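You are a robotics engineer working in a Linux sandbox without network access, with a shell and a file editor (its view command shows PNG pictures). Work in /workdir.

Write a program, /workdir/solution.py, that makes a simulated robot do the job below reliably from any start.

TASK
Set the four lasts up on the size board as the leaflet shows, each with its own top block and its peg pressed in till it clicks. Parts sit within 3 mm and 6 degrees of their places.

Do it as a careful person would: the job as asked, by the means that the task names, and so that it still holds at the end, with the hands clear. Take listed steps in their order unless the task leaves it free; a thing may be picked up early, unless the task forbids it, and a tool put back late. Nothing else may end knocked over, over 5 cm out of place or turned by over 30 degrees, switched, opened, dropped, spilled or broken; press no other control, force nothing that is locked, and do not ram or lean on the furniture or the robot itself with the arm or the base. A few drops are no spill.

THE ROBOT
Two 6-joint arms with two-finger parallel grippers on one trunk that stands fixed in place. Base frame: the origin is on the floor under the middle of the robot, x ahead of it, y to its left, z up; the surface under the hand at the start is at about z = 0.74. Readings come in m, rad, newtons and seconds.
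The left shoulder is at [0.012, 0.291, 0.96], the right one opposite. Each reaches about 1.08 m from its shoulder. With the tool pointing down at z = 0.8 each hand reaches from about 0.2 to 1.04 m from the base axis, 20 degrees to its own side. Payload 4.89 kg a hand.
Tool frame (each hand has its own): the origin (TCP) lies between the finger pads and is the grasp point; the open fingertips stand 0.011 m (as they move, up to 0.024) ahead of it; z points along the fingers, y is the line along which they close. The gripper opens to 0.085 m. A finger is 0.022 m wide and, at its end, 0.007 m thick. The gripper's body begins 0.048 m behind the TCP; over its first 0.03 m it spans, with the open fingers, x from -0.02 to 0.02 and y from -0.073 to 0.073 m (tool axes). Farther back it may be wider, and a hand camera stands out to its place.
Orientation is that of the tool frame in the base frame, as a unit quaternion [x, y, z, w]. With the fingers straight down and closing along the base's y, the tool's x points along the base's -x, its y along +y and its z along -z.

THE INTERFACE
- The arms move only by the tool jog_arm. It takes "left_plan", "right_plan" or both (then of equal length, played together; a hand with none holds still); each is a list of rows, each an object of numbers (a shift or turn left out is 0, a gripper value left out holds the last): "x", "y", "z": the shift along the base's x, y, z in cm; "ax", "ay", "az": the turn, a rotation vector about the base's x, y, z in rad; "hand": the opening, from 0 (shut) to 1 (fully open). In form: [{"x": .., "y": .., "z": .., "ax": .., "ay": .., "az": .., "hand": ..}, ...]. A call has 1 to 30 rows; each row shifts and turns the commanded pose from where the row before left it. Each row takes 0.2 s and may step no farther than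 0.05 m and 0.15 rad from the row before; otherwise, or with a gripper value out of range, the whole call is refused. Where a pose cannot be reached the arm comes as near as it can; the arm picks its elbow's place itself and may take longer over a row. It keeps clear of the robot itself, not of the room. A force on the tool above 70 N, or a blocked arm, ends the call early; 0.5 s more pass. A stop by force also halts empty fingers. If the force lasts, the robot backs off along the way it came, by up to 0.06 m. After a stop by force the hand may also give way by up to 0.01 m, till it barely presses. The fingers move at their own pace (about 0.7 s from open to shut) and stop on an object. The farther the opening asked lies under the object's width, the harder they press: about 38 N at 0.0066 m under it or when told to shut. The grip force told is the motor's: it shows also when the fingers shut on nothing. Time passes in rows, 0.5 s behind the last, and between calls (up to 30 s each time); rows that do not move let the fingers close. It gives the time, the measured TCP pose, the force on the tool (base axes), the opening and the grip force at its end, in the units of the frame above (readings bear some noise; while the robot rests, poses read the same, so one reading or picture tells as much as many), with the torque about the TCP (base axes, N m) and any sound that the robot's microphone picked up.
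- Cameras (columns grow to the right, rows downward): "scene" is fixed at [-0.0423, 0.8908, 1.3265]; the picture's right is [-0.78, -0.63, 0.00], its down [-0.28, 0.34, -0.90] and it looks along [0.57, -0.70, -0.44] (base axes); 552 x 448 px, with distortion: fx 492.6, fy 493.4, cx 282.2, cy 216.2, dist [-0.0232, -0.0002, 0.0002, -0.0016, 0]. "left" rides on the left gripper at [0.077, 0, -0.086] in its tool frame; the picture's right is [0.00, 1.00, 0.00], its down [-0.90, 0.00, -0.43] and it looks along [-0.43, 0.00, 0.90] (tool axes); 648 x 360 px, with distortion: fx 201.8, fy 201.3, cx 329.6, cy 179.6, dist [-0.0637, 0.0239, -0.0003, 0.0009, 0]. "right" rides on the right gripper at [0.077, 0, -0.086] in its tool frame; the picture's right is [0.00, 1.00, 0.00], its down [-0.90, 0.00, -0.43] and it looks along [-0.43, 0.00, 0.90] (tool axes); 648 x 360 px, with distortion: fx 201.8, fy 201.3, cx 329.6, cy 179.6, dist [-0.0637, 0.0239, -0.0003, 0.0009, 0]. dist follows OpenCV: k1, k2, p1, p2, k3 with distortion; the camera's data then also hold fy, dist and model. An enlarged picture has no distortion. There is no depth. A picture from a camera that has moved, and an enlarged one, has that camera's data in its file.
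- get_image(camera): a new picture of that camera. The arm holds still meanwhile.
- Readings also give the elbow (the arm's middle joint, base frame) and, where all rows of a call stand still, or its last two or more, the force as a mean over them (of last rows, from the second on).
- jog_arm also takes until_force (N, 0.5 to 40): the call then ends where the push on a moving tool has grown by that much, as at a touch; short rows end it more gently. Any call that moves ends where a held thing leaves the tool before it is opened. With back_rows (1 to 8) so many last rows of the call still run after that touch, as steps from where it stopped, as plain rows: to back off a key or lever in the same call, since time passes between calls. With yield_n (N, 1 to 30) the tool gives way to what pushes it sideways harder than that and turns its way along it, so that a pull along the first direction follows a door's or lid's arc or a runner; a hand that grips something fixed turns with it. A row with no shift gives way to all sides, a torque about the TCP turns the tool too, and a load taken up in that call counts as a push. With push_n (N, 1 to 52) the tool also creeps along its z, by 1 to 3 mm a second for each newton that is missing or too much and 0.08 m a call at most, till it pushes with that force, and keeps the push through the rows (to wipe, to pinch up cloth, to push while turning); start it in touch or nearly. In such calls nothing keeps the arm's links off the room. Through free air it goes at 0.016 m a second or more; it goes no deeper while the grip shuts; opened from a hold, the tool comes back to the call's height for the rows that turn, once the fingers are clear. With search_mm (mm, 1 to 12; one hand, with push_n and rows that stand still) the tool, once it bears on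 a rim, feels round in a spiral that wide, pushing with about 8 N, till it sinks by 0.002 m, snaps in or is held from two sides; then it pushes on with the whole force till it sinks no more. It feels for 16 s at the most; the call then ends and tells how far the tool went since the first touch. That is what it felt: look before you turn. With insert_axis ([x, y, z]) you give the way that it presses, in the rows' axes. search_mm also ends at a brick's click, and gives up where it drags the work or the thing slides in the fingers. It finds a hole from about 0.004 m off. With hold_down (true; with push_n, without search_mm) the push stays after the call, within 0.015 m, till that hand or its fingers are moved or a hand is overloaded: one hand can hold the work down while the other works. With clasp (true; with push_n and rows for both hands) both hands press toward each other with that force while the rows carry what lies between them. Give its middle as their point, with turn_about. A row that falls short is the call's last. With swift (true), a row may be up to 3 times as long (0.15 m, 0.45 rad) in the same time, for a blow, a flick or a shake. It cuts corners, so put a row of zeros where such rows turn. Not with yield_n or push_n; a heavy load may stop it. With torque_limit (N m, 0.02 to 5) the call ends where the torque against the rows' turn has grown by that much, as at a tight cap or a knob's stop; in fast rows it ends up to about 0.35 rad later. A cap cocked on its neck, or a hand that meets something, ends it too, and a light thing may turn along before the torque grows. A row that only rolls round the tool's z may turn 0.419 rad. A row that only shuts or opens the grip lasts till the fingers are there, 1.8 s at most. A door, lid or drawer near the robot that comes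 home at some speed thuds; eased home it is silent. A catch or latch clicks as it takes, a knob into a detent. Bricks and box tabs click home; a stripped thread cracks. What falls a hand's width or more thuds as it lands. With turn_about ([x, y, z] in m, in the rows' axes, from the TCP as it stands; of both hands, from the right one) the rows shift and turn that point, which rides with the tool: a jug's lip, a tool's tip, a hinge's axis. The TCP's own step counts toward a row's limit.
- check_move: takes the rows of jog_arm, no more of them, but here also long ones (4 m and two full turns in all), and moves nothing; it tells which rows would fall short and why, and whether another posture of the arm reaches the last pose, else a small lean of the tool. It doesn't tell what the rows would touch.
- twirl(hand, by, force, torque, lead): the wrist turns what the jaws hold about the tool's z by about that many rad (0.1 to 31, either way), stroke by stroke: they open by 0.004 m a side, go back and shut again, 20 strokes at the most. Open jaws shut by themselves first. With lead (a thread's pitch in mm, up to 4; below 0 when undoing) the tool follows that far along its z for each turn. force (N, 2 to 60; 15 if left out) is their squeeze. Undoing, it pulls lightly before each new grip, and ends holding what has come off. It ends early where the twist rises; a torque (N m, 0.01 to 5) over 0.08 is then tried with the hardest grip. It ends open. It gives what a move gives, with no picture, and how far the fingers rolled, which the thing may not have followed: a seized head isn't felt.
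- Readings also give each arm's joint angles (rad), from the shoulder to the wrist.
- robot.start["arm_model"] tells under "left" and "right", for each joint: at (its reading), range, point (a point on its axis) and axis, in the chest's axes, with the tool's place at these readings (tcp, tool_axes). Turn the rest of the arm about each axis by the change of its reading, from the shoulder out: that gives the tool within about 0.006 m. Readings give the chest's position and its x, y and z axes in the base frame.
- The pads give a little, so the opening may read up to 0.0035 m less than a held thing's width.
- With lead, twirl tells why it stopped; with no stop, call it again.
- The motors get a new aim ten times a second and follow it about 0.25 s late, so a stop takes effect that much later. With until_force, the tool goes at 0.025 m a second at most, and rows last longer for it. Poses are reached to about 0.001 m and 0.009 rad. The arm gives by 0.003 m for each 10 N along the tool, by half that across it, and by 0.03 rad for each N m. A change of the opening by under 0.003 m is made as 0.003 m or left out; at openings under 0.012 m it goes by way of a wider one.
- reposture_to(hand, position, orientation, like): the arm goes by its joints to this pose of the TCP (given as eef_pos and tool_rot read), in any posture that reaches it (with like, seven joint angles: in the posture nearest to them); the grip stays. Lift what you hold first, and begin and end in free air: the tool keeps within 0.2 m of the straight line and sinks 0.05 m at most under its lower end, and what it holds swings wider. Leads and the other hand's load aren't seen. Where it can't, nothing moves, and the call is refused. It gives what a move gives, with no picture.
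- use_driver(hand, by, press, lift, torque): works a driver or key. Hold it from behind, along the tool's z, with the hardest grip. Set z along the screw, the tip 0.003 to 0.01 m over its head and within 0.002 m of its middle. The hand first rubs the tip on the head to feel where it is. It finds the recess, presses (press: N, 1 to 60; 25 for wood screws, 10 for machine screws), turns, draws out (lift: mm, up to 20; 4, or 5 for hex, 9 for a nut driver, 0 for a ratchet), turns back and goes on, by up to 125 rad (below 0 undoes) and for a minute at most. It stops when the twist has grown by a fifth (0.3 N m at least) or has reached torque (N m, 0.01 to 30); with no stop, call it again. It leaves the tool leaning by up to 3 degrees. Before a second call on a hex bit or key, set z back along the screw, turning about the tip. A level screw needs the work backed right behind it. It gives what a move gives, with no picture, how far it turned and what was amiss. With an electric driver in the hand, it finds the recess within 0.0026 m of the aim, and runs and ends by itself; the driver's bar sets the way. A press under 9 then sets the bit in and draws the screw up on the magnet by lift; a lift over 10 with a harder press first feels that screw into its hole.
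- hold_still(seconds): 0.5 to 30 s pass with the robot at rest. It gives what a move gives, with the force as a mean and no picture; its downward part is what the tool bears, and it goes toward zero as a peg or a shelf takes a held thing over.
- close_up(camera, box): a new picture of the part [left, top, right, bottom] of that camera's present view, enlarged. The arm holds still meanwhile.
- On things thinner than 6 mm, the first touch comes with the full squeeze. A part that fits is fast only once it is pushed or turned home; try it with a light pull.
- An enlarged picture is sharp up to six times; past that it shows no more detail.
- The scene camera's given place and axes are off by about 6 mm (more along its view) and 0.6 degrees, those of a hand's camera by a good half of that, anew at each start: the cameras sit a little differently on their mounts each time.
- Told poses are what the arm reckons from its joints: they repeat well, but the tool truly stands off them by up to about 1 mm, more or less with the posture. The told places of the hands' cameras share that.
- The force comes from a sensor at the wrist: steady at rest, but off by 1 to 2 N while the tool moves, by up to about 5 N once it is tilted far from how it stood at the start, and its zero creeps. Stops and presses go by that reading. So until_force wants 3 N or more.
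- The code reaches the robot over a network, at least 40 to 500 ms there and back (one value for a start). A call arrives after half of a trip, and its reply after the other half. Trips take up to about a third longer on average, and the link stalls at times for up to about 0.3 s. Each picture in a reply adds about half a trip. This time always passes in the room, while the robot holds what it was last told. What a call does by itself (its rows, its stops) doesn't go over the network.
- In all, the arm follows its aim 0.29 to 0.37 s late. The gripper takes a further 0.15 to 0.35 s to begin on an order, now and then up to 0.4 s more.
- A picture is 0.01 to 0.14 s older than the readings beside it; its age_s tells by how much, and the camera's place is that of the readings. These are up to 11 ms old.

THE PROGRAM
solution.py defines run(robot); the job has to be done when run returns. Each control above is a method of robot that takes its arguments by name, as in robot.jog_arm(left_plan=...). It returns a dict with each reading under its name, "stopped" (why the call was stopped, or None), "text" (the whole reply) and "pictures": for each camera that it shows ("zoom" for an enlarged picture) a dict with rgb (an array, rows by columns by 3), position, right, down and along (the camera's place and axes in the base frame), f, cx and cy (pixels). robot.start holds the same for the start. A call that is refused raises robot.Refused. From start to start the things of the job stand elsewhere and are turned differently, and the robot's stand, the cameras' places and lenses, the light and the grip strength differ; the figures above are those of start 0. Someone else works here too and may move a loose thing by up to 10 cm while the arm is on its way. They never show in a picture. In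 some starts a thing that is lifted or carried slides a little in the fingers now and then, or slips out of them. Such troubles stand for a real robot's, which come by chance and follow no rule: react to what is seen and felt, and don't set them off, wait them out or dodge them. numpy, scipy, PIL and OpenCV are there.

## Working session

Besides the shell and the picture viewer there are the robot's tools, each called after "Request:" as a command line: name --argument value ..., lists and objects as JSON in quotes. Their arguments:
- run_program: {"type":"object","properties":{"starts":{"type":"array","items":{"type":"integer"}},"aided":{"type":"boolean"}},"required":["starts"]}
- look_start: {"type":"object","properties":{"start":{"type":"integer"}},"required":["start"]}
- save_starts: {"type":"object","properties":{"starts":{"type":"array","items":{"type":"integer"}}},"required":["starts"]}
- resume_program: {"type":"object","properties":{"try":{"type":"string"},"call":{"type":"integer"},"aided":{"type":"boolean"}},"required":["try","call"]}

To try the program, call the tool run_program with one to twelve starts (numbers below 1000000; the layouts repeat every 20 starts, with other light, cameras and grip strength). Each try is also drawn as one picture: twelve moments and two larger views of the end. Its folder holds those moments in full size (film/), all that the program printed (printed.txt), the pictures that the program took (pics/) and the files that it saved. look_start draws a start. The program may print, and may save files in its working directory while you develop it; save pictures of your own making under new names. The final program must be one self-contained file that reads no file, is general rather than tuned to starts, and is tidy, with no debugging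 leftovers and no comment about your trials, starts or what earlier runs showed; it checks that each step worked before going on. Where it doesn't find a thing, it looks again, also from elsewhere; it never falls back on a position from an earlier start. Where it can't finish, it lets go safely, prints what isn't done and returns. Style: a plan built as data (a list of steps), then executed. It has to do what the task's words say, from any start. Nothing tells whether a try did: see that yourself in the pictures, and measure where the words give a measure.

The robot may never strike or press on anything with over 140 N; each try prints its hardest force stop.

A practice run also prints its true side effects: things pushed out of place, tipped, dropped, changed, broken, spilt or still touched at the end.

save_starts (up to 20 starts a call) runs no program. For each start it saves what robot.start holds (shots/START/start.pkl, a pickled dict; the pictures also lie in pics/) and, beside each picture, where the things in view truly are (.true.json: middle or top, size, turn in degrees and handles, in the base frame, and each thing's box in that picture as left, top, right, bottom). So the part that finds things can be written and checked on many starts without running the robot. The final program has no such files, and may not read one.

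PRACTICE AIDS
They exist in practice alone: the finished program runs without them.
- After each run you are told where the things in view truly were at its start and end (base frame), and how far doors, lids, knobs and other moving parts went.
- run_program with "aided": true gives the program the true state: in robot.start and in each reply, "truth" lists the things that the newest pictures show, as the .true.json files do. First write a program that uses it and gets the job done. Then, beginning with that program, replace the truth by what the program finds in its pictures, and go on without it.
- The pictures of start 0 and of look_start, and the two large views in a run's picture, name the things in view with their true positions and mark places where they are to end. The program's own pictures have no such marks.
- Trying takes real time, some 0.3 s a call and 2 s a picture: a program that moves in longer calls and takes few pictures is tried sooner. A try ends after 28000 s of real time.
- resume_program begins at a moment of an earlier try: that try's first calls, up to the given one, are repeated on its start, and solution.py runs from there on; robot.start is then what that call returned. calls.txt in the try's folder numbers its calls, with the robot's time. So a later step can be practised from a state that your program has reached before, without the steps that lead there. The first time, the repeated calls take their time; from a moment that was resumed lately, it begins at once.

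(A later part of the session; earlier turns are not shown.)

```bash
cd /workdir && cat src/e_arm.py src/f_things.py src/g_parts.py
```

```text
# ---------------------------------------------------------------- one arm

class Setback(Exception):
    """Something did not go as planned; the step is to be looked at and tried again."""


ROLL_LIMIT, STRETCH_LIMIT, FLATTEST = 2.9, 0.985, -0.4
ROW_SHIFT, ROW_TURN, MOST_ROWS = 0.045, 0.14, 30
TOUCH = 6    # newtons


class Arm:
    """An arm with its hand and hand camera: where it is, what it can reach, and its plain moves."""

    def __init__(self, robot, side):
        self.robot, self.side, self.outward = robot, side, 1 if side == "left" else -1
        model = robot.start["arm_model"][side]
        joints, across = np.add(model["point"], robot.start["chest position"]), np.array(model["axis"][1])
        self.base, self.offset = joints[0], (joints[6] - joints[0]) @ across
        self.span = np.linalg.norm(np.cross(np.diff(joints[[1, 3, 4]], axis=0), across), axis=1).sum()
        self.wrist_link = abs((joints[6] - joints[5]) @ model["axis"][5])
        self.tool_link = abs(np.subtract(model["tcp"], model["point"][5]) @ model["axis"][6])
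        self.clicks = 0    # how many have been heard during its moves
        self.note(robot.start)
        self.wide = View(robot.start["pictures"][side])
        self.lens_readings = [inverse(self.pose) @ self.wide.told]
        self.mount, self.balance = np.eye(4), colour_balance(self.wide)
        self.load = self.hold = None    # the part in the hand, and its pose in the tool frame

    def note(self, reply):
        self.reply = reply
        self.pose = frame(reply[self.side + "_eef_pos"], Rotation.from_quat(reply[self.side + "_tool_rot"]).as_matrix())
        self.opening = max(reply[self.side + "_opening"], 0)
        self.force = np.array(reply.get(self.side + "_mean force", reply[self.side + "_contact_force"]))
        self.clicks += any(word in reply["text"].partition("heard:")[2] for word in ("snap", "click"))

    # reach

    def wrist(self, position, axis):
        """The wrist's centre, the direction of the link that leads to it, and the elbow's axis."""
        centre = position - self.tool_link * axis
        x, y, _ = centre - self.base
        azimuth = math.atan2(y, x) - math.asin(self.offset / max(math.hypot(x, y), abs(self.offset)))
        cosine, sine = math.cos(azimuth), math.sin(azimuth)
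        link = np.array([-axis[2] * cosine, -axis[2] * sine, axis[0] * cosine + axis[1] * sine])
        return centre, link / (math.hypot(*link) or 1), np.array([-sine, cosine, 0])

    def wrist_corners(self, pose):
        centre, ahead, across = self.wrist(pose[:3, 3], pose[:3, 2])
        return centre - self.wrist_link * ahead - self.offset * np.array([[0], [0.5], [1]]) * across

    def roll(self, pose):
        ahead = self.wrist(pose[:3, 3], pose[:3, 2])[1]
        return math.atan2(-ahead @ pose[:3, 1], -ahead @ pose[:3, 0])

    def rolled(self, position, axis, roll):
        ahead = self.wrist(position, axis)[1]
        x = -np.cos(roll) * ahead - np.sin(roll) * np.cross(ahead, axis)
        return frame(position, np.stack([x, np.cross(axis, x), axis], axis=1))

    def stretch(self, pose):
        return math.dist(self.wrist_corners(pose)[-1], self.base) / self.span

    def reaches(self, pose):
        return pose[2, 2] < FLATTEST and 0.25 < self.stretch(pose) < STRETCH_LIMIT and abs(self.roll(pose)) < ROLL_LIMIT

    def body(self, pose, opening):
        """Points on the hand and the wrist."""
        return np.vstack([place(pose, hand_points(round(opening, 3))), *(self.wrist_corners(pose)[:, None] + WRIST_BALL)])

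    def bulk(self, pose, opening):
        """Points on the hand, the wrist and what the hand holds."""
        body = self.body(pose, opening)
        return np.vstack([body, place(pose @ self.hold, self.load.shape.skin)]) if self.load else body

    def line(self, start, end, shift=ROW_SHIFT):
        """Poses from start (left out) to end, a row apart, with the wrist rolling within its range."""
        rolls, count = (self.roll(start), self.roll(end)), 0
        while True:
            count += 1 + count // 6
            poses = [self.rolled(start[:3, 3] * (1 - part) + end[:3, 3] * part,
                                 unit(start[:3, 2] * (1 - part) + end[:3, 2] * part),
                                 rolls[0] * (1 - part) + rolls[1] * part) for part in np.linspace(0, 1, count + 1)]
            steps = np.array([difference(a, b) for a, b in zip(poses, poses[1:])])
            if np.all(np.linalg.norm(steps.reshape(-1, 2, 3), axis=2) <= (shift, ROW_TURN)):
                return poses[1:]

    # moves

    def jog(self, rows, **options):
        """Plays the rows; tells whether something stopped the hand."""
        for first in range(0, len(rows), MOST_ROWS):
            self.note(self.robot.jog_arm(**{self.side + "_plan": rows[first:first + MOST_ROWS]}, **options))
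            if self.reply["stopped"]:
                return True
        return False

    def rows(self, poses):
        steps = [difference(a, b) * (100, 100, 100, 1, 1, 1) for a, b in zip([self.pose] + poses, poses)]
        return [dict(zip(("x", "y", "z", "ax", "ay", "az"), step.tolist())) for step in steps]

    def go(self, *waypoints, shift=ROW_SHIFT):
        """Through free air by way of the waypoints; it rests for a row at one that is named twice."""
        poses = [pose for leg in zip((self.pose,) + waypoints, waypoints) for pose in self.line(*leg, shift)]
        for _ in range(2):
            if self.jog(self.rows(poses + poses[-1:])):
                break
            miss = difference(self.pose, waypoints[-1])
            if np.linalg.norm(miss[:3]) < 2.5 * MM and np.linalg.norm(miss[3:]) < 0.025:
                self.pose = waypoints[-1]    # a small step is made more exactly than it is read
                return
            if np.linalg.norm(miss[:3]) > 0.03:
                break
            poses = self.line(self.pose, waypoints[-1], shift)
        raise Setback(f"the {self.side} hand did not get where it was sent ({self.reply['stopped']})")

    def feel_down(self, depth, force=TOUCH, shift=5 * MM):
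        """Slowly straight down; tells whether the hand touched something on the way."""
        count = int(np.ceil(depth / shift))
        return self.jog(count * [{"z": -100 * depth / count}], until_force=force)

    def rise(self, height):
        self.go(shifted(self.pose, height * Z), shift=0.02)

    def open_to(self, opening):
        self.jog([{"hand": float(np.clip(opening / FULL_OPENING, 0, 1))}])

    # camera

    @property
    def lens(self):
        """The camera's told pose in the tool frame, as the mean of the readings."""
        readings = np.array(self.lens_readings)
        return frame(readings[:, :3, 3].mean(axis=0), Rotation.from_matrix(readings[:, :3, :3]).mean().as_matrix())

    def viewpoint(self, target, distance, bearing, lean=0.0):
        """The pose that shows the target clear of the fingers; the camera is on the side opposite to bearing."""
        tool = frame(rotation=turn(bearing * Z) @ turn(-lean * Y) @ DOWN)
        camera = tool @ self.lens
        return shifted(tool, target - camera[:3, 3] - distance * camera[:3, :3] @ unit(np.array([0, -0.3, 1])))

    def picture(self, points):
        """An enlarged picture of the part of the view that holds the points."""
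        self.wide.pose = self.pose @ self.lens @ self.mount
        pixels = np.clip(self.wide.project(points), 0, self.wide.size)
        low, high = pixels.min(axis=0), pixels.max(axis=0)
        half = self.wide.size * np.clip(((high - low) / self.wide.size).max(), 1 / 6, 1) / 2
        middle = np.clip((low + high) / 2, half, self.wide.size - half)
        reply = self.robot.close_up(camera=self.side, box=np.r_[middle - half, middle + half].round(1).tolist())
        view = View(reply["pictures"]["zoom"], self.mount, self.balance)
        self.lens_readings.append(inverse(self.pose) @ view.told)
        self.pose = view.tool = view.told @ inverse(self.lens)
        view.fingers = finger_boxes(self.opening)
        return view


# ---------------------------------------------------------------- the things on the table

SURE, FAIR = 0.65, 0.5    # scores of a fit


def lying(shape, down):
    """The pose in which the shape rests on z = 0, with the given side of it as near down as it will stay."""
    facets = ConvexHull(shape.points).equations
    facets = facets[facets[:, :3] @ unit(np.array(down, float)) > 0.8]
    facet = facets[np.argmax(facets[:, :3] @ shape.centre + facets[:, 3])]
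    return frame(-facet[3] * Z, swing(facet[:3], -Z))


class Thing:
    """Something on the table, and where it is believed to be (pose; None while that is unknown).

    paint: the colour by which it is spotted. rests: the ways it stands on z = 0 as a rule; falls: other ways.
    """

    def __init__(self, name, shape, paint, rests=(np.eye(4),), falls=()):
        self.name, self.shape, self.paint, self.rests, self.falls = name, shape, paint, list(rests), list(falls)
        self.seated_shape = shape    # the lines that show on it once it is in its place
        self.pose = self.last_seen = None
        self.fitted = False

    @property
    def points(self):
        return place(self.pose, self.shape.points)

    @property
    def centre(self):
        return place(self.pose, self.shape.centre)

    def surroundings(self, margin):
        """Points that frame it in a picture."""
        return (self.points[::7, None] + margin * np.vstack([np.eye(3), -np.eye(3)])).reshape(-1, 3)

    def lose(self, where):
        self.pose, self.last_seen, self.fitted = None, where, False

    def gap(self, pose, other):
        """How far apart two poses of it are, at the worst point."""
        return np.linalg.norm(place(pose, self.shape.points) - place(other, self.shape.points), axis=1).max()

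    def refit(self, pose, views, others, twists=ON_TABLE, reach=None, shape=None):
        """The best fit near a pose, in those of the views that show it; shape: only some of its lines."""
        points = place(pose, self.shape.skin[::10])
        views = [view for view in views if view.shows(view.project(points)).mean() > 0.2]
        if not views:
            return Fit(pose, 0.0, 0.0)
        reach = reach or max(self.shape.radius / 6, 5 * MM)
        return fit(shape or self.shape, pose, views, twists, np.geomspace(reach, 1.2 * MM, 7), others)

    def search(self, views, others, rests, allowed, twists=ON_TABLE, fallen=False):
        """The best fit anywhere in the views; allowed tells which poses can be."""
        paints = [self.paint] + ["green"] * (fallen and "green" in self.shape.paints)
        seeds = [seed for view, rest, paint in itertools.product(views, rests, paints)
                 for seed in guesses(view, self.shape, paint, rest, others)]
        tried, best = [], Fit(None, 0.0, 0.0)
        for _, pose in sorted(seeds, key=lambda seed: -seed[0]):
            if len(tried) >= 6 + 4 * len(rests) or best.score > 0.85:
                break
            if allowed(pose) and all(self.gap(pose, other) > self.shape.radius / 4 for other in tried):
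                tried.append(pose)
                found = self.refit(pose, views, others, twists)
                if found.score > best.score and found.seen > 0.35:
                    best = found
        return best


# ---------------------------------------------------------------- the parts, and how each kind is handled

# held: the tool's pose in the part's frame once the fingers are shut; onto: the same as they come down
Grip = namedtuple("Grip", "held onto width cost")
LEANS = np.radians([0, 15, -15, 30, -30, 45, -45, 58, -58])


def pinches(spot, across, down, bite, width, lean):
    """The two tool poses that pinch a spot. The fingers close along across, lean from down about that
    line, and reach down by bite past the spot."""
    along = turn(lean * across) @ down
    sine, cosine = abs(np.sin(lean)), np.cos(lean)
    chord = min(bite / max(sine, 1e-6), 2 * PAD_HALF_WIDTH) / cosine
    ahead = np.sign(lean) * np.cross(across, down)
    tip = (spot + (bite - PAD_HALF_WIDTH * sine) * down
           + (bite * sine / cosine - chord / 2 + PAD_HALF_WIDTH * cosine) * ahead)
    return [frame(tip - fingertip(width) * along, np.stack([np.cross(y, along), y, along], axis=1))
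            for y in (across, -across)]


def on_table(shape, rotation):
    """The pose in which the shape, so turned, touches z = 0 and has its centre over the origin."""
    return frame(-np.r_[rotation[:2] @ shape.centre, (shape.points @ rotation[2]).min()], rotation)


class Part(Thing):
    """A thing to be fitted to another (base); seat is its place in that one's frame, and target holds
    the lines on that one by which it is aimed.

    STATIONS: where it pauses on its way in, from the place of release. AIMS: the offsets of one try after
    another. SHORT: how far above the place of release it may come to a stop. PLAY: the twists by which it
    may lie off its seat, and LEEWAY the shift and the tilt up to which it then counts as seated.
    HOLDS: spots between opposite faces (mm, on the largest size), each with the axis across them.
    """

    def __init__(self, name, colour, shape, base, seat, rests, falls):
        super().__init__(name, shape, colour, rests, falls)
        self.colour, self.scale, self.base, self.seat, self.target = colour, SCALE[colour], base, seat, base.shape
        self.failures = Counter()    # by arm and the grip's width in cm

    @property
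    def home(self):
        """Its place, by that of the board."""
        return (self.base.home if isinstance(self.base, Part) else self.base.pose) @ self.seat

    def goals(self):
        """Its poses of release with their costs, as the planning takes them."""
        return [(self.home @ inverse(self.seat) @ pose, 0) for pose in self.releases()]

    def releases(self):
        """The poses at which the hand may let go of it, in the base's frame."""
        return [self.seat]

    def places(self):
        """The poses at which it may then come to rest."""
        return [self.seat]

    def stopovers(self):
        """For each way it can rest, upright first: that pose on z = 0 and those from which it settles
        into it, with their costs."""
        def ways(rest, angles):
            tilts = [0 * X] + [angle * axis for angle in angles for axis in (X, -X, Y, -Y)]
            return [(on_table(self.shape, turn(tilt) @ rest[:3, :3]), 9 * np.linalg.norm(tilt)) for tilt in tilts]

        return [ways(self.rests[0], (0.3, 0.6))] + [ways(rest, (0.45, 0.9)) for rest in self.falls]

    def grips(self, pose):
        """The ways in which it can be held, as it lies at a pose."""
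        return self.upright_grips() + (self.rescues(tuple(pose[2, :3].round(4))) if pose[2, 2] < 0.95 else [])

    @functools.cache
    def rescues(self, up):
        """Grips on a part that has fallen over: at one of its HOLDS, or else just across its middle."""
        grips, up, skin = [], unit(np.array(up)), np.vstack([self.shape.skin, self.shape.points])
        ways = [(self.scale * MM * np.array(spot), across, lean, 3)
                for spot, across in self.HOLDS if abs(across @ up) < 0.5 for lean in LEANS]
        ways += [(self.shape.centre + lift * up, swing(Z, up) @ turn(yaw * Z) @ X, 0, 15)
                 for yaw in np.radians(range(0, 180, 15)) for lift in (0, 10 * MM)]
        for (spot, across, lean, cost), bite in itertools.product(ways, (10 * MM, 5 * MM)):
            along = turn(lean * across) @ unit(np.cross(across, np.cross(across, up)))
            axes = np.stack([np.cross(across, along), across, along], axis=1)
            x, y, z = ((skin - spot) @ axes).T
            y = y[(np.abs(x) < PAD_HALF_WIDTH) & (np.abs(y) < FULL_OPENING / 2) & (bite - 0.04 < z) & (z < bite)]
            if len(y) < 10 or (width := np.ptp(y)) > FULL_OPENING - 18 * MM:
                continue
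            tool = frame(spot + (y.min() + width / 2) * across + (bite - fingertip(width)) * along, axes)
            shut, ajar = (place(tool, finger_points(round(width + spare, 3))) for spare in (0, 10 * MM))
            if (shut @ up).min() > (skin @ up).min() + 2 * MM and not self.shape.hides(10 * up, ajar, 0).any():
                grips += [Grip(way, way, width, cost + 100 * width - 300 * bite)
                          for way in (tool, tool @ frame(rotation=turn(np.pi * Z)))]
        return grips


class Last(Part):
    """It is aimed a little ahead: its toe is rounded below, while its heel would catch on the pocket's rim."""
    STATIONS = MM * np.array([(0, 0, 25), (0, 0, 12), (0, 0, 10)])
    AIMS = MM * np.array([(0.8, 0, 0), (1.8, 0, 0), (1.3, 1, 0), (1.3, -1, 0)])
    SHORT, PLAY, LEEWAY = 2.2 * MM, freedom((0.01, 0.01, MM), (0.02, 0.02, 0.2)), (2.8 * MM, 0.02)
    HOLDS = (((-65, 1, 50), X), ((-65, 1, 58), X), ((-12, 12, 16), Z), ((-12, -8, 16), Z), ((-12, 2, 14), Y))

    def __init__(self, colour, board):
        shape = last_shape(colour)
        super().__init__(f"{colour} last", colour, shape, board, pocket_pose(colour), [frame()],
                         [lying(shape, down) for down in (Y, -Y, 0.4 * X + Z)])

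    @functools.cache
    def upright_grips(self):
        """Best by the waist, where it balances; else by the neck above the heel, across or lengthwise."""
        scale, wall = self.scale, self.scale * LAST_SECTIONS[NOTCH_BACK, 0]
        ways = [((wall + 24 * MM, scale * 2.7 * MM, 15 * MM), Y, 6 * MM, scale * 58 * MM, LEANS[LEANS >= 0], 0),
                ((wall - 12 * MM, scale * MM, scale * 60 * MM), Y, scale * 13 * MM, scale * 28 * MM, LEANS, 1.5 + 2 * scale ** 6),
                (scale * MM * np.array([-65, 1, 58]), X, scale * 13 * MM, scale * 55 * MM, LEANS, 7)]
        return [Grip(tool, tool, width, extra + 6 * lean ** 2 + 0.7 * (tool[0, 0] < -0.1))
                for spot, across, bite, width, leans, extra in ways for lean in leans
                for tool in pinches(np.array(spot), across, -Z, bite, width, lean)]


class Block(Part):
    """It is brought back against the last's neck, which gives way and guides it down."""
    STATIONS = MM * np.array([(3, 0, 52), (4, 0, 21), (0, 0, 20)])
    AIMS = MM * np.array([(-1.6, 0, 0), (-2.6, 0, 0), (-2, 1, 0), (-2, -1, 0)])
    SHORT, PLAY, LEEWAY = 3 * MM, freedom((3 * MM, 3 * MM, 0), (0, 0, 0.02)), (2.8 * MM, 0.02)
    HOLDS = (((-7, 2, 40), X), ((-7, 13, 40), X), ((-7, -9, 40), X), ((-20, 2, 38), Y), ((-5, 2, 48), Y))

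    def __init__(self, colour, last):
        shape, top, self.hole = block_shapes(colour)
        super().__init__(f"{colour} top block", colour, shape, last, frame(), [lying(shape, -Z)],
                         [lying(shape, down) for down in (Y, -Y, -X, X + Z)])
        self.seated_shape = top

    @functools.cache
    def upright_grips(self):
        """Across the ridge, ahead of the back face, if need be with the hand askew; or by the end faces."""
        scale, (back, _, foot), (front, *_) = self.scale, self.shape.points.min(axis=0), self.shape.points.max(axis=0)
        grips, width = [], scale * 38 * MM
        for lean, ahead in itertools.product(LEANS, MM * np.array([0, 3, 6])):
            spot = np.array([ahead - 16.5 * MM, scale * 2.6 * MM, scale * 52 * MM])
            for tool, skew in itertools.product(pinches(spot, Y, -Z, scale * 8 * MM, width, lean), (0, 0.17, -0.17)):
                grips.append(Grip(tool, turned(tool, skew * X, spot), width,
                                  10 * lean ** 2 + 200 * ahead + 15 * abs(skew) + 0.5 * (tool[0, 0] < 0)))
        spot = np.array([(back + front) / 2, scale * 1.6 * MM, foot + 9 * MM])
        return grips + [Grip(tool, tool, front - back, 2 + 3 * lean ** 2) for lean in LEANS
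                        for tool in pinches(spot, X, -Z, 6.5 * MM, front - back, lean)]


class Peg(Part):
    ENTRY = 24 * MM    # how deep the hand puts it in before letting go
    STATIONS = np.outer(ENTRY + MM * np.array([18, 7, 5]), Z)
    AIMS = MM * np.array([(0, 0, 0), (0, 0, 0), (1, 1, 0), (-1, -1, 0), (1, -1, 0), (-1, 1, 0)])
    SHORT, PLAY, LEEWAY = 12 * MM, freedom((MM, MM, 4 * MM), (0.02, 0.02, 0)), (7 * MM, 0.12)

    def __init__(self, colour, block):
        shape, self.length = peg_shape(colour), shaft_length(colour)
        super().__init__(f"{colour} peg", colour, shape, block, frame(SCALE[colour] * (PEG_HOLE + LAST_TOP * Z)),
                         [lying(shape, X), frame((HOLDER_FLOOR + self.length) * Z)], [on_table(shape, turn(0.9 * Y))])
        self.target, self.clicked = block.hole, False

    def lose(self, where):
        super().lose(where)
        self.clicked = False

    def gap(self, pose, other):
        axis = np.outer([HEAD_LENGTH, -self.length], Z)
        return np.linalg.norm(place(pose, axis) - place(other, axis), axis=1).max()

    def releases(self):
        return [self.seat @ frame((self.length - self.ENTRY) * Z, turn(spin * Z)) for spin in np.radians(range(0, 360, 20))]

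    def places(self):
        return [shifted(self.seat, height * Z) for height in np.arange(0, self.length - 0.01, 7 * MM)]

    def stopovers(self):
        tilts = ((self.rests[0][:3, :3], 0), (turn(1.1 * Y), 3), (turn(0.6 * Y), 6))
        return [[(on_table(self.shape, tilt @ turn(spin * Z)), cost)
                 for tilt, cost in tilts for spin in np.radians(range(0, 360, 30))]]

    def grips(self, pose):
        """By the head, so that the camera sees the shaft; a lying peg with a lean, to stand it up.
        Where there is no room for that, by the shaft or by the head's two faces."""
        head, width, down = HEAD_LENGTH / 2 * Z, 2 * HEAD_RADIUS, -pose[2, :3]
        if abs(down[2]) > 0.7:
            ways = [(head, turn(spin * Z) @ Y, -Z, 6.3 * MM, width, lean, 2 * lean ** 2)
                    for spin in np.radians(range(0, 180, 30)) for lean in LEANS[:5]]
        else:
            across = unit(np.cross(down, Z))
            ways = [(head, across, down, 6.3 * MM, width, lean, 0) for lean in np.radians([0, 20, 30, 40, 50, -20, -30, -40, -50])]
            ways += [(-14 * MM * Z, across, down, 3.5 * MM, 2 * SHAFT_RADIUS, lean, 8) for lean in LEANS[:5]]
            for lean, offset in itertools.product(LEANS[:5], MM * np.array([0, 5, -5])):
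                slant = turn(lean * Z) @ np.cross(Z, across)
                ways.append((head - 6 * MM * slant + offset * np.cross(slant, Z), Z, slant, 2.3 * MM, HEAD_LENGTH, 0, 8 + 100 * abs(offset)))
        return [Grip(tool, tool, width, cost + 15 * max(0.4 - angle_between(head - place(tool, CAMERA_PLACE), -Z), 0))
                for *way, width, lean, cost in ways for tool in pinches(*way, width, lean)]
```

```bash
cd /workdir && cat src/h_plan.py
```

```text
# ---------------------------------------------------------------- choosing grips and routes

Pick = namedtuple("Pick", "cost arm grip opening")
Move = namedtuple("Move", "cost pick release")    # release: the part's pose as the hand lets go
cost_of = operator.attrgetter("cost")
YAWS = np.radians(range(0, 360, 45))
HOVER, RELEASE_GAP = 0.07, 10 * MM
SPARES = ((18 * MM, 0), (12 * MM, 0.5), (7 * MM, 1.5))    # how much wider than a part to open, and the cost
CRUISE, CARRY = 0.125, 0.04    # heights over the table of an empty hand and of a load


class Relief:
    """The heights of the things and the wall as seen from above, widened by one margin after another."""
    LOW, HIGH, CELL = np.array([0.1, -0.9]), np.array([1.3, 0.9]), 1.5 * MM
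    MARGINS = (1, 2, 5, 8)    # cells

    def __init__(self, board, things):
        heights = np.zeros(self.cells(self.HIGH)[::-1] + 1, np.float32)
        for thing in things:
            corners = thing.points[thing.shape.faces[thing.shape.normals @ thing.pose[2, :3] > 0]]
            corners = corners[np.argsort(corners[:, :, 2].max(axis=1))]
            layer = np.zeros_like(heights)
            for cells, top in zip(self.cells(corners), corners[:, :, 2].max(axis=1)):
                cv2.fillConvexPoly(layer, cells, float(top))
            heights = np.maximum(heights, layer)
        cv2.fillConvexPoly(heights, self.cells(place(board.pose, rectangle(TABLE_HIGH[0], 2, -1, 1))), 2.0)
        self.layers, heights = [], heights - self.CELL
        for margin in self.MARGINS:
            heights = cv2.dilate(heights, disc_kernel(2 * margin + 1)) + margin * self.CELL
            self.layers.append(np.maximum(heights, TABLE))

    def cells(self, points):
        return np.int32(np.rint((np.clip(points[..., :2], self.LOW, self.HIGH) - self.LOW) / self.CELL))

    def under(self, points):
        """For each margin, the height at each point."""
        column, row = self.cells(points).T
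        return np.array([layer[row, column] for layer in self.layers])

    def room(self, points):
        """How many of the margins the points keep, there and all the way up; 0 where they touch."""
        return np.all(points[:, 2] > self.under(points), axis=1).sum()


def strain(arm, pose):
    """The cost to the arm of coming down to a pose from above; infinite where that can't be done."""
    above = shifted(pose, (HOVER + 0.03) * Z)
    if not (arm.reaches(pose) and arm.reaches(above)):
        return np.inf
    return (2 * math.acos(min(-pose[2, 2], 1)) ** 3 + 15 * max(arm.stretch(above) - 0.9, 0)
            + 2 * max(abs(arm.roll(pose)) - 2.5, 0) + 2 * max(-arm.outward * pose[1, 3], 0))


def crowding(arm, pose, opening, relief):
    """The cost of the hand's nearness to the things as it comes down to a pose; infinite where it touches."""
    return (np.inf, 3, 1, 0, 0)[relief.room(arm.body(pose, opening))]


def picks(arms, part, pose, relief):
    """The ways to take a part that lies at a pose, the best first."""
    found = []
    for arm, grip in itertools.product(arms, part.grips(pose)):
        cost = grip.cost + strain(arm, pose @ grip.onto) + part.failures[arm, round(grip.width, 2)] ** 2 / 2
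        if cost < np.inf:
            found.append(min((Pick(cost + extra + crowding(arm, pose @ grip.onto, grip.width + spare, relief),
                                   arm, grip, grip.width + spare) for spare, extra in SPARES), key=cost_of))
    return sorted((pick for pick in found if pick.cost < np.inf), key=cost_of)


def best_move(choices, releases, relief):
    """The best pair of a pick and a release (pose, extra cost); its cost is infinite if there is none.
    The fingers have to close about level at the release, so that neither is left under the part."""
    best, poses = Move(np.inf, None, None), np.array([pose for pose, _ in releases])
    for pick in choices:
        tools = poses @ pick.grip.held
        for k in np.flatnonzero((tools[:, 2, 2] < FLATTEST) & (np.abs(tools[:, 2, 1]) < 0.5)):
            cost = pick.cost + releases[k][1]
            if cost < best.cost and (cost := cost + strain(pick.arm, tools[k])) < best.cost:
                cost += max(crowding(pick.arm, tools[k], pick.grip.width + gap, relief) for gap in (0, RELEASE_GAP))
                best = min(best, Move(cost, pick, poses[k]), key=cost_of)
    return best


def free_spots(board, part, near, relief):
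    """Places on the table with room for the part whichever way it points, the nearest first."""
    grid = place(board.pose, [(x, y, 0) for x in np.arange(-0.15, 0.3, 0.05) for y in np.arange(-0.5, 0.51, 0.05)])
    disc = np.vstack([circle(MM * Z, radius, 40) for radius in np.linspace(0, part.shape.radius + 0.03, 8)])
    spots = []
    for spot in sorted(grid, key=lambda spot: np.linalg.norm(spot - near)):
        if relief.room(spot + disc) >= 3 and all(np.linalg.norm(spot - other) > 0.07 for other in spots):
            spots.append(spot)
    return spots


def stopover_move(arms, choices, part, near, board, relief):
    """The best move to a free place on the table: upright, so that one more move seats the part,
    or else lying so that one more move stands it up."""
    best, (upright, *fallen) = Move(np.inf, None, None), part.stopovers()

    def placings(spot, ways):
        return [[(frame(spot, turn(yaw * Z)) @ pose, cost) for pose, cost in way] for way in ways for yaw in YAWS]

    def bettered(best, options, goals, extra):
        for releases in options:
            first = best_move(choices, releases, relief)
            if first.cost + 2 * extra < best.cost:
                second = best_move(picks(arms, part, releases[0][0], relief), goals, relief)
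                best = min(best, first._replace(cost=first.cost + extra + min(second.cost, 50)), key=cost_of)
        return best

    for count, spot in enumerate(free_spots(board, part, near, relief)[:8]):
        if count >= 2 and best.cost < 15 * count:
            break
        standing = placings(spot, [upright])
        best = bettered(best, standing, part.goals(), 0)
        if best.cost > 22 and best_move(choices, sum(standing, []), relief).cost > 18:
            best = bettered(best, placings(spot, fallen), sum(standing, []), 5)
    return best


def lifted_path(arm, waypoints, opening, relief, layer, floor):
    """The path through the waypoints, lifted in one hump as far as a layer of the relief and a least height
    over the table demand, and its cost. A load costs by how far it could fall and whether onto something."""
    path = waypoints[:1] + [pose for leg in zip(waypoints, waypoints[1:]) for pose in arm.line(*leg, 0.03)]
    bulks = [arm.bulk(pose, opening) for pose in path]
    own = np.array([pose[2, 3] for pose in path])
    lifts = [(np.maximum(relief.under(bulk)[layer], TABLE + floor) - bulk[:, 2]).max() for bulk in bulks]
    needed = maximum_filter1d(own + np.maximum(lifts, 0), 3)
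    heights = np.minimum(np.maximum.accumulate(needed), np.maximum.accumulate(needed[::-1])[::-1])
    path = [shifted(pose, lift * Z) for pose, lift in zip(path, heights - own)]
    if heights.max() > 1.4 or max(map(arm.stretch, path)) > STRETCH_LIMIT + 0.008:
        return np.inf, path
    cost = np.sum(heights - TABLE + 10 * np.maximum([0.25 - arm.wrist_corners(pose)[:, 0].min() for pose in path], 0))
    if arm.load:
        cost += 0.5 * np.sum(relief.under(np.array([pose[:3, 3] for pose in path]))[-1] > TABLE + 0.045)
    return cost, path


def best_route(arm, goal, opening, board, relief):
    """Poses that lead over the things from straight above the hand to straight above the goal:
    straight there, a little nearer to the shoulder, or round by the near side of the board."""
    def drawn_in(pose):
        return shifted(pose, 0.04 * unit((arm.base - pose[:3, 3]) * (1, 1, 0)))

    def drawn_back(pose, x):
        return shifted(pose, min(board.pose[0, 3] + x - pose[0, 3], 0) * X)

    ends = arm.pose, goal
    detours = [[], [drawn_in(pose) for pose in ends], [drawn_back(pose, 0.12) for pose in ends]]
    detours += [[drawn_back(pose, x) for pose in ends[first:]] for x in (-0.05, -0.11) for first in (0, 1) if arm.load]
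    for layer, floor in ((3, CRUISE), (3, CARRY), (2, CARRY), (0, 0))[bool(arm.load):]:
        cost, path = min((lifted_path(arm, [arm.pose, *detour, goal], opening, relief, layer, floor)
                          for detour in detours), key=operator.itemgetter(0))
        if cost < np.inf:
            return path
    raise Setback(f"there is no free way for the {arm.side} hand")
```

```bash
cd /workdir && cat src/i_scene.py
```

```text
# ---------------------------------------------------------------- the workplace: getting about and finding things

BOARD_VIEWS = ((-2.3, 0.33, 0.25), (-0.8, 0.24, 0), (0.8, 0.33, 0.25), (2.3, 0.24, 0))    # roll, distance, lean
SURVEY = ((0.39, 0.3), (0.17, 0.14), (-0.05, 0.14))    # x in the board's frame, lean
TOLERANCE = (3 * MM, np.radians(6))


def area(middle, depth, width):
    return np.r_[middle[:2], TABLE] + rectangle(-depth / 2, depth / 2, -width / 2, width / 2)


class Workplace:
    """The arms, the things, and what is known of where they are."""

    def __init__(self, robot):
        self.arms = [Arm(robot, side) for side in HANDS]
        self.board = Thing("board", board_shape(), "wood")
        self.leaflet = Thing("leaflet", leaflet_shape(), "paper")
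        self.holders = [Thing("peg holder", holder_shape(), "wood") for _ in HANDS]
        self.lasts = [Last(colour, self.board) for colour in COLOURS]
        self.blocks = [Block(last.colour, last) for last in self.lasts]
        self.pegs = [Peg(block.colour, block) for block in self.blocks]
        self.parts = self.lasts + self.blocks + self.pegs
        self.loose = self.lasts + self.holders + self.blocks + self.pegs
        self.stock_taken = False

    def known(self, *without):
        return [thing for thing in [self.board, self.leaflet] + self.loose if thing.pose is not None and thing not in without]

    def relief(self, *without):
        return Relief(self.board, self.known(*without))

    def nearer_arm(self, point):
        return self.arms[int(point[1] < 0)]

    # getting about

    def park(self, arm):
        goal = frame((0.33, 0.55 * arm.outward, 1.08), DOWN)
        if self.board.pose is None:
            arm.go(goal)
        elif np.linalg.norm(difference(arm.pose, goal)) > 0.03:
            self.follow_route(arm, goal)

    def make_way_for(self, arm):
        self.park(self.arms[arm is self.arms[0]])

    def follow_route(self, arm, goal, opening=None):
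        """Up, over the things and down to the goal; the fingers take the opening on the way."""
        route = best_route(arm, goal, max(arm.opening, opening or 0), self.board, self.relief(arm.load))
        if opening is not None and abs(opening - arm.opening) > 2 * MM:
            arm.go(route[0])
            arm.open_to(opening)
        arm.go(route[0], *route, route[-1], goal)

    def travel(self, arm, goal, opening=None):
        self.make_way_for(arm)
        self.follow_route(arm, goal, opening)

    def look_from_afar(self, arm, target, distance, bearing, lean, points):
        """A picture of the points from a viewpoint, drawn back as far as the arm and the things demand."""
        pose, relief = arm.viewpoint(target, distance, bearing, lean), self.relief()
        for _ in range(30):
            if arm.reaches(pose) and relief.room(arm.body(pose, FULL_OPENING)) >= 3:
                break
            pose = shifted(pose, 0.01 * unit((arm.base - pose[:3, 3]) * (1, 1, 0)))
        self.travel(arm, pose, FULL_OPENING)
        return arm.picture(points)

    def look_round(self, point, size, rolls):
        """Pictures of a place from several sides."""
        arm = self.nearer_arm(point)
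        aim, facing = np.r_[point[:2], TABLE], heading(arm.wrist(point, -Z)[1])
        return [self.look_from_afar(arm, aim, 0.25 + size / 4, facing + roll, 0.2, area(aim, size, size)) for roll in rolls]

    def survey(self, arm, skew=0.0):
        """Pictures of the arm's side of the table."""
        aims = [(place(self.board.pose, (x, 0.38 * arm.outward, 0)), lean) for x, lean in SURVEY]
        return [self.look_from_afar(arm, aim, 0.43, skew * arm.outward, lean, area(aim, 0.34, 0.6)) for aim, lean in aims]

    # finding things

    def find_board(self, arm):
        """Finds the board, and from views of it how the arm's camera sits on its mount."""
        self.make_way_for(arm)
        for offset in (0 * X, -0.1 * X, 0.06 * X, 0.2 * Y, -0.2 * Y):
            aim = np.array([0.62, 0, TABLE]) + offset
            arm.go(arm.viewpoint(aim, 0.46, 0, 0.14))
            view = arm.picture(area(aim, 0.7, 1.2))
            arm.balance = view.balance = colour_balance(view)
            found = self.board.search([view], (), [frame(TABLE * Z)], lambda pose: True)
            if found.score > 0.25:
                self.board.pose = found.pose
                facing = heading(arm.wrist(self.board.centre, -Z)[1])
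                views = [self.look_from_afar(arm, self.board.centre, distance, facing + roll, lean, self.board.points)
                         for roll, distance, lean in BOARD_VIEWS]
                found, mount = calibrate(self.board.shape, found.pose, views)
                if found.score > 0.8:
                    self.board.pose, self.board.fitted, arm.mount = found.pose, True, mount
                    return
        raise Setback("the board is not to be seen")

    def find_leaflet(self, arm):
        for offset in (0, 0.15, -0.15):
            aim = place(self.board.pose, (0.42, offset, 0.1))
            if self.find(self.leaflet, [self.look_from_afar(arm, aim, 0.5, 0, 0.9, area(aim, 0.6, 1.2))]):
                return
        raise Setback("the leaflet is not to be seen")

    def find(self, thing, views, fallen=False):
        """Searches the views for a thing, and tells whether it was there. One that has fallen may lie any way."""
        def allowed(pose):
            middle = place(pose, thing.shape.centre)
            local = place(inverse(self.board.pose), middle)[:2]
            return (np.all((TABLE_LOW < local) & (local < TABLE_HIGH))
                    and all(np.linalg.norm(twin.centre - middle) > 0.04 for twin in others if twin.name == thing.name))

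        others = self.known(thing)
        ways = [(thing.rests, (0,), ON_TABLE), (thing.falls, (0,), ON_TABLE),
                (thing.rests[:1] + thing.falls, (0, 0.013, 0.035), ANY_WAY)]
        found = Fit(None, 0.0, 0.0)
        for rests, levels, twists in ways if fallen else ways[:1]:
            if found.score < 0.8:
                rests = [shifted(rest, (TABLE + level) * Z) for level in levels for rest in rests]
                other = thing.search(views, others, rests, allowed, twists, fallen)
                if other.score > found.score + 0.06:
                    found = other
        if found.score > FAIR:
            thing.pose = found.pose
        return found.score > FAIR

    def review(self, views):
        """Checks that the loose things which the views show are where they are believed to be."""
        for thing in self.loose:
            if thing.pose is not None and not thing.fitted:
                found = thing.refit(thing.pose, views, self.known(thing), reach=4 * MM)
                if found.seen > 0.8 and found.score < 0.4:
                    self.find(thing, views)

    def seated(self, part, views):
        """Tells whether the views show a part in its place, and notes its pose if they do."""
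        base, others = part.base, self.known(part, part.base)
        if not base.fitted:
            return False
        cover = Thing(part.name, part.shape, part.paint)
        cover.pose = base.pose @ part.seat
        sighted = base.refit(base.pose, views, others + [cover], NEARLY_THERE, 3.5 * MM, base.seated_shape)
        best, leeway = FAIR, np.maximum(part.LEEWAY, TOLERANCE) if part.fitted else part.LEEWAY
        for pose in part.places():
            seat = (sighted.pose if sighted.score > FAIR else base.pose) @ pose
            found = part.refit(seat, views, others + [base], part.PLAY, 3.5 * MM, part.seated_shape)
            centre = place(seat, part.shape.centre)
            shift, twist = place(found.pose, part.shape.centre) - centre, difference(seat, found.pose)[3:]
            if found.score > best and np.all(np.less([np.linalg.norm(shift), np.linalg.norm(twist[:2])], leeway)):
                best, part.pose, part.fitted = found.score, shifted(turned(seat, twist[2] * Z, centre), shift * (1, 1, 0)), True
        return best > FAIR

    def locate(self, part):
        """Finds a part whose place isn't known: about where it was last seen, then all over the table."""
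        def searches():
            if part.last_seen is not None:
                yield self.look_round(part.last_seen, 0.4, (-0.9, 0.9))
                yield self.look_round(part.last_seen, 0.6, (2.2, 0, -2.2))
            for skew in (0, -0.9):
                yield self.survey(self.arms[0], skew) + self.survey(self.arms[1], skew)
                yield self.look_round(self.board.centre, 0.6, (1.6 + skew, -1.6 + skew))

        for views in searches():
            if self.seated(part, views) or self.find(part, views, fallen=True):
                return self.review(views)
        raise Setback(f"the {part.name} is not to be found")

    def take_stock(self):
        """Calibrates the cameras and finds everything."""
        views = []
        for arm in self.arms:
            self.find_board(arm)
            if self.leaflet.pose is None:
                self.find_leaflet(arm)
            views += self.survey(arm)
        for thing in self.loose:
            self.find(thing, views)
        self.stock_taken = True
        for part in self.parts:
            if part.pose is None:
                self.locate(part)
```

```bash
cd /workdir && cat src/j_job.py
```

```text
# ---------------------------------------------------------------- the work

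PRESSES = (15, 22, 30, 38, 45, 52)    # newtons


class Job(Workplace):
    """What the hands do. Each method checks its own result and raises Setback where it is amiss."""

    inspected = False

    def pick_up(self, part, pick):
        arm, grip = pick.arm, pick.grip
        self.travel(arm, shifted(part.pose @ grip.onto, HOVER * Z), pick.opening)
        self.confirm(part, arm)
        grasp = part.pose @ grip.onto
        if strain(arm, grasp) + crowding(arm, grasp, pick.opening, self.relief(part)) == np.inf:
            raise Setback(f"the {part.name} has to be taken another way")
        arm.go(shifted(grasp, HOVER * Z))
        if arm.feel_down(HOVER):
            if arm.pose[2, 3] > grasp[2, 3] + 3 * MM:
                part.lose(part.centre)
                raise Setback(f"the fingers met something above the {part.name}")
            arm.rise(1.2 * MM)
            grasp[2, 3] = arm.pose[2, 3]
        arm.load, arm.hold = part, inverse(grasp) @ part.pose @ grip.onto @ inverse(grip.held)
        arm.open_to(0)
        if arm.opening < EMPTY or abs(arm.opening - grip.width) > 8 * MM:
            arm.open_to(pick.opening)
            arm.load = None
            part.lose(part.centre)
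            raise Setback(f"the fingers missed the {part.name}")
        arm.rise(CARRY)
        self.measure_hold(arm)

    def confirm(self, part, arm):
        """A close look at a part that is about to be touched."""
        view = arm.picture(part.surroundings(0.02))
        found = part.refit(part.pose, [view], self.known(part))
        if found.score < FAIR:
            part.lose(part.centre)
            raise Setback(f"the {part.name} is not where it was")
        part.pose = found.pose

    def measure_hold(self, arm, doubt=0.8, target=np.zeros((0, 3))):
        """Measures how the part sits in the fingers; below the score doubt, it may have swung or slid.
        Gives the view, which also takes in the target's points, and whether it showed the part."""
        part = arm.load
        part.pose = arm.pose @ arm.hold
        view = arm.picture(np.vstack([part.surroundings(0.015), target]))
        axes, expected, others = arm.pose[:3, :3], arm.pose @ arm.hold, self.known(part)
        pads = place(arm.pose, (fingertip(arm.opening) - 7 * MM) * Z)

        def refit(pose, slide, swing_, reach):
            twists = freedom((slide, MM, slide), (0.02, swing_, 0.04), axes, place(pose, part.shape.centre) - pads)
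            return part.refit(pose, [view], others, twists, reach)

        def merit(found):
            return found.score - 0.25 * part.gap(found.pose, expected) / part.shape.radius

        found = refit(expected, 0.7 * MM, 0.015, 2.2 * MM)
        if found.score < doubt:
            slid = max((refit(shifted(turned(expected, angle * axes[:, 1], pads), axes @ (x, 0, z)), 4 * MM, 0.15, 6 * MM)
                        for x, z, angle in itertools.product((0, -7 * MM, 7 * MM), (0, 8 * MM), (0, -0.2, 0.2))), key=merit)
            if merit(slid) > merit(found) + 0.1:
                found = slid
        if found.score > FAIR:
            part.pose, arm.hold = found.pose, inverse(arm.pose) @ found.pose
        return view, found.score > FAIR

    def take_aim(self, arm, doubt):
        """Measures, in one picture, the part in the hand and the thing it goes into; gives that one's pose."""
        part, base = arm.load, arm.load.base
        view, shown = self.measure_hold(arm, doubt, place(base.pose @ part.seat, circle(0 * Z, 0.025)))
        if not shown:
            raise Setback(f"the {part.name} is not to be seen in the fingers")
        found = base.refit(base.pose, [view], self.known(base), NEARLY_THERE, 4 * MM, part.target)
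        if found.score < 0.4:
            if base in self.parts:
                base.lose(base.centre)
            raise Setback(f"the {base.name} is not to be seen in its place")
        return found.pose

    def put_in(self, arm, release):
        """Lowers the part in the hand into its place by sight, lets go of it and looks whether it sits."""
        part, base = arm.load, arm.load.base.pose
        release, relief = part.seat @ inverse(part.home) @ release, self.relief(part)

        def station(offset):
            return base @ frame(offset) @ release @ inverse(arm.hold)

        self.travel(arm, station(part.STATIONS[0]))
        for aim in part.AIMS:
            for offset, doubt in zip(part.STATIONS[1:], (0.8, FAIR)):
                base = self.take_aim(arm, doubt)
                if not arm.reaches(station(offset)) or relief.room(arm.body(station(2 * MM * Z), arm.opening)) == 0:
                    raise Setback(f"the {part.name} has shifted too far in the fingers")
                arm.go(station(offset + aim), shift=0.015)
            bottom = arm.pose[2, 3] - part.STATIONS[-1][2]
            arm.feel_down(part.STATIONS[-1][2] + 3 * MM, shift=3 * MM)
            if arm.pose[2, 3] < bottom + part.SHORT:
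                self.let_go(arm)
                if self.seated(part, [arm.picture(part.surroundings(0.03))]):
                    return
                return part.lose(part.centre)
            arm.rise(bottom + part.STATIONS[0][2] - arm.pose[2, 3])
        raise Setback(f"the {part.name} does not go in")

    def put_down(self, arm, release):
        """Sets the part in the hand on the table; where it settles has to be seen."""
        part = arm.load
        self.travel(arm, shifted(release @ inverse(arm.hold), 0.04 * Z))
        arm.feel_down(0.055)
        self.let_go(arm)
        part.lose(part.centre)

    def let_go(self, arm):
        arm.load.pose = arm.pose @ arm.hold
        arm.open_to(arm.opening + RELEASE_GAP)
        arm.load = None
        arm.rise(0.06)

    def bring(self, part):
        """Carries a part to its place, or to the table where it has to be gripped anew."""
        if part.pose is None:
            self.locate(part)
        if part.fitted:
            return
        relief = self.relief(part)
        choices = picks(self.arms, part, part.pose, relief)
        move = direct = best_move(choices, part.goals(), relief)
        if direct.cost > 5:
            move = min(direct, stopover_move(self.arms, choices, part, part.centre, self.board, relief), key=cost_of)
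        if not move.pick:
            part.lose(part.centre)
            raise Setback(f"there is no way to take the {part.name}")
        self.inspected = False
        try:
            self.pick_up(part, move.pick)
            (self.put_in if move is direct else self.put_down)(move.pick.arm, move.release)
        except Setback:
            part.failures[move.pick.arm, round(move.pick.grip.width, 2)] += 1
            raise

    def press(self, peg):
        """Presses on a peg's head with the shut fingertips, harder and harder till it clicks."""
        head = place(peg.base.pose @ peg.seat, HEAD_LENGTH * Z)
        arm = min(self.arms, key=lambda arm: np.linalg.norm(arm.pose[:3, 3] - head))
        relief, standing = self.relief(peg), peg.length - peg.ENTRY + peg.SHORT
        home = min((arm.rolled(head + fingertip(0) * Z, -Z, roll) for roll in np.arange(-2.5, 2.6, 0.5)),
                   key=lambda pose: strain(arm, pose) + crowding(arm, pose, 0, relief)
                   + 0.1 * abs(arm.roll(pose) - arm.roll(arm.pose)))
        self.travel(arm, shifted(home, (standing + 0.01) * Z), 0)
        clicks = arm.clicks
        if not arm.feel_down(standing + 0.015, 4):
            peg.lose(head)
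            raise Setback(f"the {peg.name} is not in its hole")
        for force in PRESSES:
            arm.jog(8 * [{}], push_n=force)
            if arm.clicks > clicks:
                arm.jog(4 * [{}], push_n=force)
                break
        peg.clicked = arm.pose[2, 3] < home[2, 3] + (4 if arm.clicks > clicks else 1.5) * MM
        arm.rise(0.06)
        if not peg.clicked:
            raise Setback(f"the {peg.name} does not click")
        peg.pose = peg.base.pose @ peg.seat

    def inspect(self):
        """Looks whether everything still sits in its place, and again from other sides where in doubt."""
        for column in zip(self.lasts, self.blocks, self.pegs):
            views = self.look_round(column[0].centre, 0.25, (0,))
            for part in column:
                if not self.seated(part, views) and not self.seated(part, self.look_round(part.centre, 0.25, (-2, 2))):
                    part.lose(part.centre)
                    raise Setback(f"the {part.name} is out of its place")
        self.inspected = True

    def free_hands(self):
        """After a setback: notes what has left the fingers, and sets down what is still in them."""
        for arm in self.arms:
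            if arm.load:
                part = arm.load
                arm.open_to(0)
                if arm.opening < EMPTY:
                    arm.load = None
                    part.lose(arm.pose[:3, 3])
                    continue
                pick = Pick(0, arm, Grip(inverse(arm.hold), None, arm.opening, 0), 0)
                move = stopover_move(self.arms, [pick], part, arm.pose[:3, 3], self.board, self.relief(part))
                if not move.pick:
                    raise Setback(f"there is no room to set the {part.name} down")
                self.put_down(arm, move.release)

    def withdraw(self):
        """Lowers whatever the hands still hold till it rests, lets go, and takes them out of the way."""
        for arm in self.arms:
            try:
                if arm.load:
                    arm.feel_down(0.25)
                    self.let_go(arm)
                self.park(arm)
            except Setback as setback:
                print("Setback:", setback)


# ---------------------------------------------------------------- the plan

Step = namedtuple("Step", "title act done")
TRIES = 10    # for each step


def plan(job):
    def fitting(part):
        return Step(f"set the {part.name} in its place", lambda: job.bring(part), lambda: part.fitted)

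    def pressing(peg):
        return Step(f"press the {peg.name} in till it clicks", lambda: job.press(peg), lambda: peg.clicked)

    return [Step("find the board and the parts", job.take_stock, lambda: job.stock_taken),
            *(fitting(part) for part in job.lasts + job.blocks),
            *(step for peg in job.pegs for step in (fitting(peg), pressing(peg))),
            Step("look the board over", job.inspect, lambda: job.inspected)]


def run(robot):
    job = Job(robot)
    steps, tries = plan(job), Counter()
    while (step := next((step for step in steps if not step.done()), None)) and tries[step.title] < TRIES:
        tries[step.title] += 1
        try:
            job.free_hands()
            step.act()
        except (Setback, robot.Refused) as setback:
            print("Setback:", setback)
    job.withdraw()
    for step in steps:
        if not step.done():
            print("Not done:", step.title)
```

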